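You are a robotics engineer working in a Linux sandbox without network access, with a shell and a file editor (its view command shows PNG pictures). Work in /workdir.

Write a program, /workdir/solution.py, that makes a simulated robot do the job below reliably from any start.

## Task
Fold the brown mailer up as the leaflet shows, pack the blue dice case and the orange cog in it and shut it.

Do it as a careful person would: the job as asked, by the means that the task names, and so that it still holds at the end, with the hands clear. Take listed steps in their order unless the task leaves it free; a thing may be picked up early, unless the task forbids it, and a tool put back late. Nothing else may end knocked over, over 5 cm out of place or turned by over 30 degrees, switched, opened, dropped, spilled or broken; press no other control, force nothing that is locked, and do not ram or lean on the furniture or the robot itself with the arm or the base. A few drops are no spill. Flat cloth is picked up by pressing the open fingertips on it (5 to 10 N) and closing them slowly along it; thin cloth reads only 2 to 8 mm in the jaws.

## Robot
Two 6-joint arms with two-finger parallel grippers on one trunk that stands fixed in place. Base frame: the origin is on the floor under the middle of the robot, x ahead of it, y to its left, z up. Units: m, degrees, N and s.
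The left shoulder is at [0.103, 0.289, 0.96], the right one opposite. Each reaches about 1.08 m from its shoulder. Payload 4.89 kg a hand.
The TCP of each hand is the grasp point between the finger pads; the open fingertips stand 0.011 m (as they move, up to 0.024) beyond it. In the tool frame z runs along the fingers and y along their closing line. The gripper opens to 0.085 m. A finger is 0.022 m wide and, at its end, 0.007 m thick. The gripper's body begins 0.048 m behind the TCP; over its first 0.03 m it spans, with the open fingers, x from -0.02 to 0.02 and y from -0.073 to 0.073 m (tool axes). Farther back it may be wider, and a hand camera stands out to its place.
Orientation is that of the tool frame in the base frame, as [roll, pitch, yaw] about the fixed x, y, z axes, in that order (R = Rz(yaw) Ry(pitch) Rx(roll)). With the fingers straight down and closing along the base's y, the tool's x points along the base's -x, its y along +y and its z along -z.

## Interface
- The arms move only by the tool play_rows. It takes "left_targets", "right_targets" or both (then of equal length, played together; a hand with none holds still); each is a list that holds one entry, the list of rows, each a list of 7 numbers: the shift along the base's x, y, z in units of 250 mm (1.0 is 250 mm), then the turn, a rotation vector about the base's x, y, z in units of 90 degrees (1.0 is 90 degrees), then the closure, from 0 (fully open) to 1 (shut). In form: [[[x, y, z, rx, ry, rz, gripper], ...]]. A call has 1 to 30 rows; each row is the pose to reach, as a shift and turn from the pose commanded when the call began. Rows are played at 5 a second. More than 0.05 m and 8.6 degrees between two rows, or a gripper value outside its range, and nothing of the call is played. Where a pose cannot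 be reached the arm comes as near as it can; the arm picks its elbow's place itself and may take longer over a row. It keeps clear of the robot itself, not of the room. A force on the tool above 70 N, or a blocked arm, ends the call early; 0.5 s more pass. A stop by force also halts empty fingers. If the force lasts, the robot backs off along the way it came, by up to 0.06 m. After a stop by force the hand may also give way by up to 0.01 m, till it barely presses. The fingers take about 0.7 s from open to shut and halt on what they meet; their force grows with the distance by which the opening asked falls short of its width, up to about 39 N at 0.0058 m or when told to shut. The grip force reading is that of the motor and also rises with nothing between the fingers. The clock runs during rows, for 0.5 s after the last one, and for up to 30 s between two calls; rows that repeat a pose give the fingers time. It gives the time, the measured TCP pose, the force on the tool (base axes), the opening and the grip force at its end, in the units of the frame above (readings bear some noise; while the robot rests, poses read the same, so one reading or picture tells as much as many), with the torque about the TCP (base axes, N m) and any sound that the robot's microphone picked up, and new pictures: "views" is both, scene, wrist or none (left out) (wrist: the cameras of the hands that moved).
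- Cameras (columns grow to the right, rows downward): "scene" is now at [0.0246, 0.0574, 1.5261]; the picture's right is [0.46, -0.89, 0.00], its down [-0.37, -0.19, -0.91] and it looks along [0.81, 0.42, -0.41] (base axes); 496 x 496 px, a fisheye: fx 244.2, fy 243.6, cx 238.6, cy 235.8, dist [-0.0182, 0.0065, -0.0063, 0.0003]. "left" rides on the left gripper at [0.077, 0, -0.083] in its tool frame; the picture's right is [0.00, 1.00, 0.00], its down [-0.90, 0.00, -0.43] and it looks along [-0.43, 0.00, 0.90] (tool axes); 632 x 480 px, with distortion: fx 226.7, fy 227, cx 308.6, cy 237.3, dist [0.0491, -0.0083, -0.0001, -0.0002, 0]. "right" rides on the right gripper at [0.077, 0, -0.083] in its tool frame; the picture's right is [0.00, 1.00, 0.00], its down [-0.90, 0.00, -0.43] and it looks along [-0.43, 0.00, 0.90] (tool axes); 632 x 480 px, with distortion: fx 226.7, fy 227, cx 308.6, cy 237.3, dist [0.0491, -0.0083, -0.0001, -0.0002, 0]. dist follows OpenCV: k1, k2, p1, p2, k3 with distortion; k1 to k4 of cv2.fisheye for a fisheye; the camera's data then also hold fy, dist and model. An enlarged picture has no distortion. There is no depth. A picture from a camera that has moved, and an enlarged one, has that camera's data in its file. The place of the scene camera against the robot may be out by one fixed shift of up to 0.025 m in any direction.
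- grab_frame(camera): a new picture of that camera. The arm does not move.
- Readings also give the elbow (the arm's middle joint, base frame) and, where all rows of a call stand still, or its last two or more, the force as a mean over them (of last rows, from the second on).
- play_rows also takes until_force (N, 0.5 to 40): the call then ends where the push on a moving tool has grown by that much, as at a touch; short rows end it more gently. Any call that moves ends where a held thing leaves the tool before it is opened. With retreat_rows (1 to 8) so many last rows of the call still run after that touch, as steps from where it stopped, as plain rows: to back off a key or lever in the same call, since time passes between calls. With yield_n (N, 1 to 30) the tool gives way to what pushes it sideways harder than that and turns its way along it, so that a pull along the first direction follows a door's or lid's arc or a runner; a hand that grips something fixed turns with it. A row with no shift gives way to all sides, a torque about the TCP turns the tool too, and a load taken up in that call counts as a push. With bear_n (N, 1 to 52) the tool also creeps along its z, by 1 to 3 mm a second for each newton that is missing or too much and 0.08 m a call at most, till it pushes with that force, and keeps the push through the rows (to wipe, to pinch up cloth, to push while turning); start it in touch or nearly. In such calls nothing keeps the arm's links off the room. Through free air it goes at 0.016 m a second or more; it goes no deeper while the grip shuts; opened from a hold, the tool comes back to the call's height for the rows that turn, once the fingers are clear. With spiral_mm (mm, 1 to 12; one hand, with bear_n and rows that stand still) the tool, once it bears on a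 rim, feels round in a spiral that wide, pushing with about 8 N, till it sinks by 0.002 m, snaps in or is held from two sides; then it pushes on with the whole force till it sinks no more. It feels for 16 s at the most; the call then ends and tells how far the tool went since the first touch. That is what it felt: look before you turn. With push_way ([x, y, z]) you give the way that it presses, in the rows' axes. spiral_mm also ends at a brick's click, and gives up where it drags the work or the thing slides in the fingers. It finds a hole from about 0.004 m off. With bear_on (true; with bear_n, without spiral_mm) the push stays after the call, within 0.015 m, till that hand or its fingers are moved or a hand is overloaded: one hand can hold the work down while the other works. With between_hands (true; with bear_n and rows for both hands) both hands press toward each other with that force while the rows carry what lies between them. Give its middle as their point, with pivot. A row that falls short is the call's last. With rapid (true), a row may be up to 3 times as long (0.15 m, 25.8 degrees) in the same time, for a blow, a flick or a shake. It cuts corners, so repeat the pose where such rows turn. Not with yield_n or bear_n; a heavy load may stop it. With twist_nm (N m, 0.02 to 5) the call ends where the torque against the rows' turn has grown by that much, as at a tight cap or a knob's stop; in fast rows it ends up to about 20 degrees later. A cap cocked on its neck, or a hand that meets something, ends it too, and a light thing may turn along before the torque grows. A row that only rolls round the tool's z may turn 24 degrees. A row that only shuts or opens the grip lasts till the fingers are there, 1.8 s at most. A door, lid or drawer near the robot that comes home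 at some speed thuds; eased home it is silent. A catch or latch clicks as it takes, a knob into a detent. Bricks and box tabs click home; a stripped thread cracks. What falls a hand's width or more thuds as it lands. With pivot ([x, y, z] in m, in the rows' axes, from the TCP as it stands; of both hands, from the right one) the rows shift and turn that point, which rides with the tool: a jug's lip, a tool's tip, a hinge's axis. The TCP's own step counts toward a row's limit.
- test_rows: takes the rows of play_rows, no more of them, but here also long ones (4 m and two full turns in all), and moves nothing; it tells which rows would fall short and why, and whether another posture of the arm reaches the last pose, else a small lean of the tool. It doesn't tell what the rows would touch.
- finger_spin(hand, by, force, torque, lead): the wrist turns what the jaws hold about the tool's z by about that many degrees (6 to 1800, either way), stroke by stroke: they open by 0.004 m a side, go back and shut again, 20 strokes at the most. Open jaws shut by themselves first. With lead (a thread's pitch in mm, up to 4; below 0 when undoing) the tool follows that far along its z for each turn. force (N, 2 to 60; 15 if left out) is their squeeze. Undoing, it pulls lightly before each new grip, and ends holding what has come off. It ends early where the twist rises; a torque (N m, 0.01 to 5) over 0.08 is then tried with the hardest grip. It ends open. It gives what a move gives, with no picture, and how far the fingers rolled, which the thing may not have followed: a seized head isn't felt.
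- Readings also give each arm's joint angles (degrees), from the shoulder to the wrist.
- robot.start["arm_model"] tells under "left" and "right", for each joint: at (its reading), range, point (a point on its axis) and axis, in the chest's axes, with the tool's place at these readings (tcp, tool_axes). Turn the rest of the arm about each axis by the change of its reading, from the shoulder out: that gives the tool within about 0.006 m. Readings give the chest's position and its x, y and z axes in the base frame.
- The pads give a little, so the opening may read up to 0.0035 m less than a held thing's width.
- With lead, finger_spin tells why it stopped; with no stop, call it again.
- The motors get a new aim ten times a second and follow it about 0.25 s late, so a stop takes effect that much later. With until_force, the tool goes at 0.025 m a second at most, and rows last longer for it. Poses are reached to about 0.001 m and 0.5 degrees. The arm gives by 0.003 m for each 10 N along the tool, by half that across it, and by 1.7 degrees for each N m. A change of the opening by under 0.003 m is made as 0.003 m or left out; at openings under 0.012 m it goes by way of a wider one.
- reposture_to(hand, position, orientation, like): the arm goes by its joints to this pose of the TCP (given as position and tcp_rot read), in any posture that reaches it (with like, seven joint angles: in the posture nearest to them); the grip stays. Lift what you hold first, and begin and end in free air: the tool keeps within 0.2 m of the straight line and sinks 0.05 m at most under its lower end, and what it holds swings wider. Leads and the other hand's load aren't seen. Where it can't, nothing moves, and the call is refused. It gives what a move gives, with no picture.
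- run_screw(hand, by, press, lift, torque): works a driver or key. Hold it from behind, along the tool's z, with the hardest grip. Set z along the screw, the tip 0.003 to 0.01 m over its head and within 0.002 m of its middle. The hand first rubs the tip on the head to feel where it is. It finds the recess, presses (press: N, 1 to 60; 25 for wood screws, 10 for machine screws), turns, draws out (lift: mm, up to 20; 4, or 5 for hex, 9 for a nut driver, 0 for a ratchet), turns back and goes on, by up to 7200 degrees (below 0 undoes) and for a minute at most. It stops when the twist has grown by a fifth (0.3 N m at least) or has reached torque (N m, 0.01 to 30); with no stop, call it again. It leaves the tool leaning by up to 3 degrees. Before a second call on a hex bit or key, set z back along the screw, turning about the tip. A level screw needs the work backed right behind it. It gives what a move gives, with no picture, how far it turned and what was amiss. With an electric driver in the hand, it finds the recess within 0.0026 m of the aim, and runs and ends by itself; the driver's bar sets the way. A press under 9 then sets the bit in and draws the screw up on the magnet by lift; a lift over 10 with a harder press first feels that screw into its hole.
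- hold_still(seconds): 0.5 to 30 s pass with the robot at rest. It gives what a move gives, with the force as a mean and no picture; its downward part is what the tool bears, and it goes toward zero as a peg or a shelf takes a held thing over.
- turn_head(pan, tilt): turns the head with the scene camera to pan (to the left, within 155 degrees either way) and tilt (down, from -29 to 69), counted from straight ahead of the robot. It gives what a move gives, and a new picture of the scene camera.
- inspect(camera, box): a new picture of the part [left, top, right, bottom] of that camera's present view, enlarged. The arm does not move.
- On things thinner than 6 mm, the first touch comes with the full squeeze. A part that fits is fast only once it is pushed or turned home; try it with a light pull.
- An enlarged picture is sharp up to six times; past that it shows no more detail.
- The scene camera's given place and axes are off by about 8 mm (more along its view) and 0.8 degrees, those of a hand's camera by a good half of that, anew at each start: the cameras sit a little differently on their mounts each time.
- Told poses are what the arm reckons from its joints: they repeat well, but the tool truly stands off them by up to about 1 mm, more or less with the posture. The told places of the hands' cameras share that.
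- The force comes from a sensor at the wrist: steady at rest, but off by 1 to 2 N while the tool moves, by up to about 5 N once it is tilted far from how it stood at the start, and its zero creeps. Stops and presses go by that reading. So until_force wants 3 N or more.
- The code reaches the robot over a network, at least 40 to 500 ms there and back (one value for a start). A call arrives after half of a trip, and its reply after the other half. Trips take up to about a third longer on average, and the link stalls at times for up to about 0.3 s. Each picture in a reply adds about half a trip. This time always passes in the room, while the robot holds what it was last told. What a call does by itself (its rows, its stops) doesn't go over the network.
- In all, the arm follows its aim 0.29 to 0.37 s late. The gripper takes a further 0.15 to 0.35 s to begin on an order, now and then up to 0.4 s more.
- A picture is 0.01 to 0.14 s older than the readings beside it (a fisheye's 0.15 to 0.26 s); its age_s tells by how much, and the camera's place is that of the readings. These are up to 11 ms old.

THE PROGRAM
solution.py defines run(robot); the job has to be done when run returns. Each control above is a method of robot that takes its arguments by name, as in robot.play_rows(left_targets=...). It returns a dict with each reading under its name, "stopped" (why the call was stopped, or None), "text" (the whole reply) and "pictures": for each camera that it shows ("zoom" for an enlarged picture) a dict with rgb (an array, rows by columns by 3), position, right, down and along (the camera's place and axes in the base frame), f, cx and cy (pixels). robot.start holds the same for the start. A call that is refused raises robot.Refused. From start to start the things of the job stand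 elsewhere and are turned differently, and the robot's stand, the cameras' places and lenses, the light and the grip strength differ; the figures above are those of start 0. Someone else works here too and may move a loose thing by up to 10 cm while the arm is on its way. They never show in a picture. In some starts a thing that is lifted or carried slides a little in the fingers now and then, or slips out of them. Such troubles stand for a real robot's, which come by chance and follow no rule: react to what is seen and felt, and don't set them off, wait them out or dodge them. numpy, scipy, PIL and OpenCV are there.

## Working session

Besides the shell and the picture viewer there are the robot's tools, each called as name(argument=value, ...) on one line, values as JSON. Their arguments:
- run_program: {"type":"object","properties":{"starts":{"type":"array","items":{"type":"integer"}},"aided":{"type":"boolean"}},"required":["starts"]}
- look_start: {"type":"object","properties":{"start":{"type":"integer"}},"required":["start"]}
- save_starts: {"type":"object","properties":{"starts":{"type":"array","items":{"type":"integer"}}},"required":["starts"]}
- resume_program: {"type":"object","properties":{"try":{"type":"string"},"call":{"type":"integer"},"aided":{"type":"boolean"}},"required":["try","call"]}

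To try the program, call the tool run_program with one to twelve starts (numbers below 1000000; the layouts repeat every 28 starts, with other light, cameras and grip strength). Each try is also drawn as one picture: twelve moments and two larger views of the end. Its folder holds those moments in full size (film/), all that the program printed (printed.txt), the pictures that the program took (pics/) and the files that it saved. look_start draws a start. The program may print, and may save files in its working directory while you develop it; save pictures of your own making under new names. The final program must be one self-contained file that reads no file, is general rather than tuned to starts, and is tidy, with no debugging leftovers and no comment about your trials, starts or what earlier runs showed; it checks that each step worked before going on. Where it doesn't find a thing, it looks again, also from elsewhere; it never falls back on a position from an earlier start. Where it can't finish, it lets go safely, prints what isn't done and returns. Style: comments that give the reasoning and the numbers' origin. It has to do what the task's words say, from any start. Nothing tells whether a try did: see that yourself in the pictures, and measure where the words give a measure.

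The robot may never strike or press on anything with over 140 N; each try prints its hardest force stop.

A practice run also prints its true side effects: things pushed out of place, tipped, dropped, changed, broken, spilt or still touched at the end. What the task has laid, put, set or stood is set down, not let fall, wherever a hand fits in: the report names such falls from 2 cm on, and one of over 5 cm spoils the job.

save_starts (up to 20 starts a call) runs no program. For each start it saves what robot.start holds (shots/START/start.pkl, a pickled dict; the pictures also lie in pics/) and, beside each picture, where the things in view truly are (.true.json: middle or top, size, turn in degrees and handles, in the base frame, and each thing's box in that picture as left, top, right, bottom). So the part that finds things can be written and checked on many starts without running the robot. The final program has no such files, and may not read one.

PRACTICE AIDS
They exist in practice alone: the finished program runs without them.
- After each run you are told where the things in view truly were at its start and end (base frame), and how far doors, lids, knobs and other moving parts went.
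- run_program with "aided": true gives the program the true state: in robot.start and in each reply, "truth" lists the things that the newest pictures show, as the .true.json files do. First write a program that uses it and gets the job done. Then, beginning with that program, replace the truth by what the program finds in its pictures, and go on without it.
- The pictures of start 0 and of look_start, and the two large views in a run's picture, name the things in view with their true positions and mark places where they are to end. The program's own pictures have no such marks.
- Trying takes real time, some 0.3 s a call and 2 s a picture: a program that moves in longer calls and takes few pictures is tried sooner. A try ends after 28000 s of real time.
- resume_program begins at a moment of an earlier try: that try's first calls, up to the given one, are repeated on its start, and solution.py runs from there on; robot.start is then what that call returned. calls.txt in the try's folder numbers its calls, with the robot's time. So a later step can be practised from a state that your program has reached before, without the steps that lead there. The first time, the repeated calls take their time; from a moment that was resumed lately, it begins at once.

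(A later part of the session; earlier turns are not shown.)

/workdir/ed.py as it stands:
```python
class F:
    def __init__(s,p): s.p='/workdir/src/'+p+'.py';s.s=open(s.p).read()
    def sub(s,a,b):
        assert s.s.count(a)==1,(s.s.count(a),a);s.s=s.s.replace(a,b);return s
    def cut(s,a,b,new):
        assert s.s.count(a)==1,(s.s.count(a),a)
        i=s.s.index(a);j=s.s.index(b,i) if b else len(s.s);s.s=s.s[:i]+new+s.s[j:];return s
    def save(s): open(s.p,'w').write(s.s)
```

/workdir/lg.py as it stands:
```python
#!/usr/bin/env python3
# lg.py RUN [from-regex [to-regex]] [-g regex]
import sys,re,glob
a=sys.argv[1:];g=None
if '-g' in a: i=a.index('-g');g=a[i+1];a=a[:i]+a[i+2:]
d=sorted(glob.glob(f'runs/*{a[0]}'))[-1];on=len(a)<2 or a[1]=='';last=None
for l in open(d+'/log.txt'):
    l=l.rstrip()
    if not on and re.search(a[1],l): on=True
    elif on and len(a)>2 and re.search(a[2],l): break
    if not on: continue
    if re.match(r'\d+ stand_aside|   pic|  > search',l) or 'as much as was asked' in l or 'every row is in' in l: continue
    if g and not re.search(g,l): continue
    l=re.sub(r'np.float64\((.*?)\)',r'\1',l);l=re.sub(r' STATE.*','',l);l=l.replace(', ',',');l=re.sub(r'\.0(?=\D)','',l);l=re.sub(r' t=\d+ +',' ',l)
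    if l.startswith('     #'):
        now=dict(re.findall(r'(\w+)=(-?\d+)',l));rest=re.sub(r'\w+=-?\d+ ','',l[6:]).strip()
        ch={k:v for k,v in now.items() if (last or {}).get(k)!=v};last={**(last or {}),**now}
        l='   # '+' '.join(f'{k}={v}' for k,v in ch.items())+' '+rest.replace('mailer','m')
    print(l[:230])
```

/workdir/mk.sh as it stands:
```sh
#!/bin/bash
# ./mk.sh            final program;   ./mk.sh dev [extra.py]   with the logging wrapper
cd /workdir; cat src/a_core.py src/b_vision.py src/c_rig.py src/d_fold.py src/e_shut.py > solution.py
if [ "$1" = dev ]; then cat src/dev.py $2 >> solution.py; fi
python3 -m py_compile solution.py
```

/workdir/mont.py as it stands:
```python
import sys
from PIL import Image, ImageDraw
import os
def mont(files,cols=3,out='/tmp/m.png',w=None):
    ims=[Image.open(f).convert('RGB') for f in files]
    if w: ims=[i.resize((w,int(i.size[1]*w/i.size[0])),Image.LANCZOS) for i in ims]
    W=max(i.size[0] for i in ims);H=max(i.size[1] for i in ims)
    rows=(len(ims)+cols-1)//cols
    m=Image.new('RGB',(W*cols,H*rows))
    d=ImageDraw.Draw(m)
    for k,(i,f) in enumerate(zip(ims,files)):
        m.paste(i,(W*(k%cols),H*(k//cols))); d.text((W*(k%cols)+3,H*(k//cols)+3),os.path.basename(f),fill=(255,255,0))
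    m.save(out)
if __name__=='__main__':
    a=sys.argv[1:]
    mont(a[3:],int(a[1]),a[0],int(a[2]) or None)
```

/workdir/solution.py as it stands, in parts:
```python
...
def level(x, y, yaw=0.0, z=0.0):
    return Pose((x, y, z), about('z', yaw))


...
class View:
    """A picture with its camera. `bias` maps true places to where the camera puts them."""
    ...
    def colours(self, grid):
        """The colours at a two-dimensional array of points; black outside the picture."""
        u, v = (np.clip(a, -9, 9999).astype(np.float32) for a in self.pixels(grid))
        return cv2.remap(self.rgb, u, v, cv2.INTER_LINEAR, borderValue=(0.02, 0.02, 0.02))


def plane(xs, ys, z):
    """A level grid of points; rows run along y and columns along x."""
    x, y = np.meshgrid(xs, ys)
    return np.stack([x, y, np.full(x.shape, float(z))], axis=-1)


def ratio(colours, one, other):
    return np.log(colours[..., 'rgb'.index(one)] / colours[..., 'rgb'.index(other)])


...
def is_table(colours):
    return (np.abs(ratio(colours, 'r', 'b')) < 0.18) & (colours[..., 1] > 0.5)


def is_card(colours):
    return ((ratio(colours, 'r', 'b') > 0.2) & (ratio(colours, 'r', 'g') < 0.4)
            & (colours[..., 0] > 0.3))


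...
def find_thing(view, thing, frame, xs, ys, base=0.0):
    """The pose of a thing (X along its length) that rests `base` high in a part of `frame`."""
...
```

```bash
cd /workdir; ./lg.py 045_start50 | cut -c1-170 | grep -v "fit_mailer\|locate moved" | grep -E "DROPPED|find_thing|#|touch|hold:" | head -60; ls runs/045_start50/pics | sed -n 1,200p | grep -E "left|right" | grep png | tr '\n' ' '
```

```text
   #  m[1,-1,1]/0 case[404,254,9]/-154 cog[-448,102,8]/55
  > find_thing ('the blue dice case',([813.6,-411.4,739.8],-65.8),[([0.815,-0.413,0.749],114,0)])
  > find_thing ('the blue dice case',([813.6,-411.4,739.8],-65.8),[([0.815,-0.413,0.749],114,0)])
  > find_thing ('the blue dice case',([815.3,-410.4,739.8],-65.8),[([0.815,-0.413,0.749],114,0)])
DROPPED the blue dice case [125,-4,88]
  > find_thing ('the blue dice case',None,[([0.57,-0.124,0.749],179,0)])
   #  m[1,-1,1]/-0 case[124,-2,9]/-89 cog[-448,103,8]/55
  > find_thing ('the blue dice case',([568.5,-122,739.8],-0.3),[([0.57,-0.124,0.749],179,0)])
24 hold:1155 | l [-121.5,-53.4,38.6] F[-0,0.5,0.1] w2.7
   # BW=89 FW=90 LBE=90 LFE=90 LIW=93 LOW=90 LWT=86 RFE=90 RIW=92 RWT=87 m[-77,0,2]/-0
26 hold:1157 | l [-43.2,-52.9,38.4] F[-0.7,-2.2,22.3] w2.7
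   #  m[1,0,2]/-0
  > find_thing ('the blue dice case',([568.5,-121,739.8],-0.3),[([0.57,-0.124,0.749],179,0)])
  > find_thing ('the blue dice case',([568.3,-122,739.8],-0.3),[([0.57,-0.124,0.749],179,0)])
   # BW=90 RBE=90 ROW=90 m[1,-2,1]/0 case[211,-1,24]/-90 cog[-370,100,8]/55
  > find_thing ('the blue dice case',([567.5,80.6,820.8],-2.4),[([0.575,0.078,0.83],178,0)])
44 set_down:826 touch | r [-0.1,2.6,9.9] F[-0.2,-0.3,0.4] w39.9
  > find_thing ('the blue dice case',([580.3,79.7,742.8],-2.4),[([0.582,0.079,0.752],178,0)])
51 stow:1450 touch | r [-1,1.9,22.7] F[-0.4,-0.2,1.1] w0.0
   #  m[1,-2,1]/0 case[47,2,12]/-90 cog[-370,100,8]/55
  > find_thing ('the blue dice case',([576,32.2,742.8],-2.4),[([0.578,0.031,0.752],178,0)])
   #  m[1,-2,1]/0 case[48,2,12]/-90 cog[-370,100,8]/55
  > find_thing ('the orange cog',([695.7,443.5,739.8],-26.8),[([0.694,0.444,0.748],-37,0)])
  > find_thing ('the orange cog',([695.7,443.5,739.8],-26.8),[([0.694,0.444,0.748],-37,0)])
  > find_thing ('the orange cog',([692.9,443.4,739.8],49.1),[([0.694,0.444,0.748],-37,0)])
DROPPED the orange cog [45,-4,88]
  > find_thing ('the orange cog',None,[([0.573,0.075,0.76],-46,22)])
   #  m[1,-2,1]/0 case[48,2,12]/-90 cog[4,-5,20]/46/t22
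  > find_thing ('the orange cog',([586.9,78.9,739.8],-69.2),[([0.573,0.075,0.76],-46,22)])
82 hold:1155 | r [243.3,-53.9,37.9] F[-1.1,0.5,-0.9] w2.7
   #  m[201,-0,2]/0
84 hold:1157 | r [43.4,-53.7,37.9] F[0.3,-4.2,22.2] w2.7
   #  m[1,-0,1]/0
  > find_thing ('the orange cog',([574.3,-122.9,739.8],-90.3),[([0.563,-0.123,0.76],-47,21)])
  > find_thing ('the orange cog',([573.1,-122.2,739.8],-8.4),[([0.563,-0.123,0.76],-47,21)])
94 pick:805 touch | r [1.4,4.5,22.9] F[-0.1,0.1,1.3] w85.2
  > find_thing ('the orange cog',([573.7,-125.7,739.8],-45.3),[([0.562,-0.123,0.76],-47,21)])
  > find_thing ('the orange cog',([573.7,-123.4,739.8],-14.3),[([0.562,-0.123,0.76],-47,21)])
104 pick:805 touch | r [3.2,4.8,22.5] F[-0.3,0.1,1.5] w85.2
  > find_thing ('the orange cog',([573.7,-125.7,739.8],-45.3),[([0.562,-0.123,0.76],-47,21)])
  > find_thing ('the orange cog',([573.1,-122.7,739.8],79.4),[([0.562,-0.123,0.76],-47,21)])
114 pick:805 touch | r [2.5,4.1,22.8] F[-0,0.2,1.3] w85.2
  > find_thing ('the orange cog',([575.9,-125.3,739.8],65.3),[([0.562,-0.123,0.76],-47,21)])
  > find_thing ('the orange cog',([572.7,-123,739.8],-14.3),[([0.562,-0.123,0.76],-47,21)])
124 pick:805 touch | r [2.3,3.7,22.6] F[-0,0.3,0.9] w85.2
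  > find_thing ('the orange cog',([573.7,-125.7,739.8],-45.3),[([0.562,-0.123,0.76],-47,21)])
  > find_thing ('the orange cog',([572,-121.4,739.8],-6),[([0.562,-0.123,0.76],-47,21)])
134 pick:805 touch | r [0.6,2.8,22.9] F[-0.1,0.4,1.4] w85.2
318_right.png 329_right.png 346_right.png 354_right.png 361_right.png 371_right.png 379_left.png 390_left.png 407_right.png 417_right.png 428_right.png 438_right.png 449_right.png 
```

```bash
cd /workdir; python3 mont.py /tmp/m.png 2 632 runs/045_start50/pics/390_left.png runs/045_start50/pics/361_right.png
```

```text
(no output)
```

View /tmp/m.png

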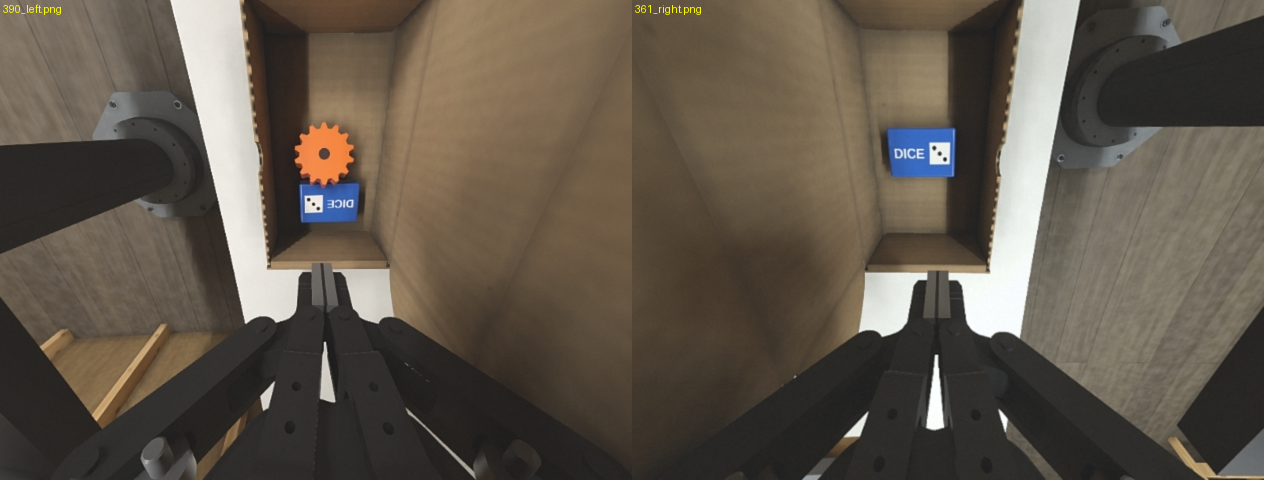

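```bash
cd /workdir; cat > /tmp/w.py <<'EOF'
import glob,numpy as np,cv2,collections
def ref(rgb,p):
    px=(rgb.astype(np.float32)+4)[::4,::4].reshape(-1,3);g=px.min(1)
    return np.median(px[g>=np.percentile(g,p)],axis=0)
out=[]
for f in sorted(glob.glob('runs/04[015]_*/pics/*_left.png')+glob.glob('runs/04[015]_*/pics/*_right.png')+glob.glob('runs/037_*/pics/*_left.png')+glob.glob('runs/037_*/pics/*_right.png')):
    if '/000_' in f: continue
    im=cv2.imread(f)[...,::-1]
    a,b,c=ref(im,80),ref(im,92),ref(im,96)
    out.append((np.log(a[0]/a[2])-np.log(c[0]/c[2]),a[1]/c[1],np.log(b[0]/b[2])-np.log(c[0]/c[2]),b[1]/c[1],f))
print(len(out))
for o in sorted(out,key=lambda o:o[1])[:25]: print(np.round(o[:4],2),o[4])
print(np.percentile([o[1] for o in out],[1,5,10,25,50,75]))
print(np.percentile([o[3] for o in out],[0,1,5,10,25,50,75]))
EOF
python3 /tmp/w.py
```

```text
524
[0.2  0.5  0.01 0.94] runs/040_start40/pics/349_right.png
[0.2  0.51 0.02 0.89] runs/040_start41/pics/340_right.png
[0.27 0.52 0.01 0.94] runs/040_start40/pics/359_right.png
[0.25 0.52 0.06 0.89] runs/040_start41/pics/330_right.png
[0.19 0.52 0.01 0.94] runs/045_start50/pics/361_right.png
[0.18 0.52 0.   0.94] runs/045_start50/pics/371_right.png
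[0.38 0.52 0.06 0.94] runs/041_start61/pics/347_right.png
[0.19 0.52 0.01 0.9 ] runs/040_start46/pics/331_right.png
[0.34 0.52 0.02 0.93] runs/041_start61/pics/356_right.png
[0.19 0.52 0.01 0.9 ] runs/040_start46/pics/341_right.png
[0.36 0.52 0.01 0.94] runs/040_start47/pics/339_right.png
[0.19 0.53 0.01 0.94] runs/041_start50/pics/332_right.png
[0.19 0.53 0.01 0.94] runs/041_start52/pics/345_right.png
[0.35 0.53 0.01 0.94] runs/040_start47/pics/349_right.png
[0.19 0.53 0.   0.94] runs/041_start52/pics/355_right.png
[0.18 0.53 0.   0.94] runs/041_start50/pics/342_right.png
[0.36 0.54 0.01 0.96] runs/040_start40/pics/383_left.png
[0.23 0.54 0.01 0.97] runs/041_start56/pics/332_right.png
[0.36 0.54 0.01 0.97] runs/041_start61/pics/381_left.png
[0.37 0.54 0.   0.98] runs/041_start56/pics/366_left.png
[0.35 0.54 0.01 0.91] runs/040_start43/pics/329_right.png
[ 0.34  0.54 -0.    0.97] runs/041_start52/pics/379_left.png
[0.19 0.54 0.01 0.93] runs/045_start50/pics/329_right.png
[0.23 0.54 0.01 0.96] runs/041_start56/pics/341_right.png
[0.19 0.54 0.02 0.95] runs/040_start49/pics/316_right.png
[0.52027286 0.54564572 0.60244356 0.88360782 0.92177489 0.96049312]
[0.88265306 0.89927197 0.92761048 0.93836666 0.95918369 0.97766611
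 0.98920374]
```

```bash
cd /workdir; ./mk.sh; cat runs/045_start50/pics/390_left.json | cut -c1-600; cat > /tmp/w2.py <<'EOF'
import glob,json,sys,numpy as np,cv2
sys.path.insert(0,'/workdir')
import solution as S
def load(f):
    c=json.load(open(f[:-4]+'.json'));c['rgb']=cv2.imread(f)[...,::-1].copy();return c
def view(c,p):
    v=S.View(c);rgb=c['rgb'].astype(np.float32)+4
    px=rgb[::4,::4].reshape(-1,3);g=px.min(1);v.rgb=rgb/np.median(px[g>=np.percentile(g,p)],axis=0);return v
rows=[]
for f in sorted(sum((glob.glob(f'runs/{r}_*/pics/*_{h}.png') for r in('037','04[01567]') for h in('left','right')),[])):
    if '/000_' in f: continue
    c=load(f);p=np.array(c['position'])*1000
    if abs(p[2]-972)>4 or abs(c['right'][0])<0.9: continue
    side=1 if 'right' in f else -1
    fr=S.level(p[0]+12,p[1]+side*17,-90,740)
    xs,ys=np.arange(-95.,95),np.arange(-60.,60)
    for th in(S.CASE,S.COG):
        r=[S.find_thing(view(c,q),th,fr,xs,ys,3) for q in(80,92)]
        v=view(c,92);col=v.colours(fr(S.plane(xs,ys,21)))
        rat=-S.ratio(col,'r','b') if th is S.CASE else S.ratio(col,'r','g')
        m=rat>(0.5 if th is S.CASE else 0.42)
        m=cv2.morphologyEx(m.astype(np.uint8),cv2.MORPH_OPEN,np.ones((5,5),np.uint8))>0
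        if m.sum()<500:
            if r[0] or r[1]: print('??',f)
            continue
        br=col[...,2 if th is S.CASE else 0][m]
        ring=cv2.dilate(m.astype(np.uint8),np.ones((25,25),np.uint8))>m
        g=(S.is_table(col)|S.is_card(col))[ring].mean()
        rows.append((th.name[4:8],[x is not None for x in r],round(float(np.median(rat[m])),2),round(float(np.percentile(br,10)),2),round(g,2),f[5:]))
print(len(rows))
for r in rows:
    if not all(r[1]): print(r)
for k in(2,3,4):
    for n in('blue','oran'): print(k,n,sorted([r[k] for r in rows if r[0]==n])[:6])
EOF
python3 /tmp/w2.py
```

```text
{"position": [0.5654, 0.0951, 0.9719], "right": [0.9991, -0.041, 0.0067], "down": [-0.0399, -0.9019, 0.4302], "along": [-0.0115, -0.4301, -0.9027], "f": 226.7, "cx": 308.6, "cy": 237.3, "fy": 227.0, "dist": [0.0491, -0.0083, -0.0001, -0.0002, 0], "model": "radial", "age_s": 0.027}
83
('oran', [False, True], 0.55, 0.59, np.float64(0.44), '045_start50/pics/390_left.png')
2 blue [0.9, 0.96, 1.07, 1.07, 1.07, 1.07]
2 oran [0.54, 0.55, 0.57, 0.57, 0.58, 0.58]
3 blue [0.56, 0.6, 0.6, 0.61, 0.61, 0.61]
3 oran [0.59, 0.67, 0.67, 0.67, 0.67, 0.67]
4 blue [np.float64(0.4), np.float64(0.41), np.float64(0.43), np.float64(0.45), np.float64(0.47), np.float64(0.48)]
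4 oran [np.float64(0.44), np.float64(0.62), np.float64(0.62), np.float64(0.63), np.float64(0.63), np.float64(0.64)]
```

```bash
cd /workdir; cat > /tmp/e.py <<'EOF'
from ed import F
f=F('b_vision')
f.cut("        # Light and colour cast vary","    def pixels(",'''        # Light and colour cast vary, so colours are taken against the white table. It is
        # the brightest fifth of a picture, or less where the mailer fills the view.
        pixels = self.rgb[::4, ::4].reshape(-1, 3)
        grey = pixels.min(axis=1)
        white = grey >= max(np.percentile(grey, 80), 0.8 * np.percentile(grey, 97))
        self.rgb /= np.median(pixels[white], axis=0)

''')
f.sub("""        if ground[ring].mean() < 0.3:       # not on the table: an arm's cap, the next bench
""","""        if base == 0 and ground[ring].mean() < 0.3:     # an arm's cap, or on the next bench
""")
f.save()
EOF
PYTHONPATH=. python3 /tmp/e.py; ./mk.sh; cat > /tmp/w.py <<'EOF'
import glob,numpy as np,cv2,collections
def ref(rgb,new):
    px=(rgb.astype(np.float32)+4)[::4,::4].reshape(-1,3);g=px.min(1)
    t=np.percentile(g,80)
    if new: t=max(t,.8*np.percentile(g,97))
    return np.median(px[g>=t],axis=0),np.median(px[g>=np.percentile(g,96)],axis=0)
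for kind in('left','right','zoom'):
  out=[]
  for f in sorted(glob.glob(f'runs/04[01]_*/pics/*_{kind}.png'))[::3 if kind=='zoom' else 1]:
    if '/000_' in f: continue
    im=cv2.imread(f)[...,::-1]
    (a,c),(b,_)=ref(im,0),ref(im,1)
    out.append((a[1]/b[1],b[1]/c[1],np.log(b[0]/b[2])-np.log(c[0]/c[2]),f))
  print(kind,len(out),'old/new',np.round(np.percentile([o[0] for o in out],[0,1,5,10,25,50]),2),'new/top',np.round(np.percentile([o[1] for o in out],[0,1,5,50]),2),'cast',np.round(np.percentile([o[2] for o in out],[0,1,99,100]),2))
  if kind=='zoom':
    for o in sorted(out)[:6]: print(np.round(o[:3],2),o[3])
EOF
python3 /tmp/w.py
```

```text
left 156 old/new [0.54 0.55 0.57 0.62 1.   1.  ] new/top [0.87 0.88 0.89 0.95] cast [-0.01 -0.    0.04  0.06]
right 186 old/new [0.53 0.55 0.55 0.58 0.98 1.  ] new/top [0.82 0.84 0.87 0.93] cast [-0.01 -0.    0.06  0.09]
zoom 907 old/new [0.86 0.96 0.97 0.99 1.   1.  ] new/top [0.82 0.87 0.89 0.93] cast [-0.04 -0.03  0.03  0.26]
[0.86 0.98 0.  ] runs/040_start42/pics/138_zoom.png
[0.86 0.97 0.  ] runs/040_start42/pics/132_zoom.png
[ 0.9   0.93 -0.01] runs/041_start53/pics/191_zoom.png
[0.9  0.97 0.01] runs/041_start53/pics/197_zoom.png
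[0.94 0.91 0.01] runs/041_start53/pics/026_zoom.png
[0.95 0.88 0.02] runs/040_start42/pics/315_zoom.png
```

```bash
cd /workdir; ./mk.sh dev
```

```text
(no output)
```

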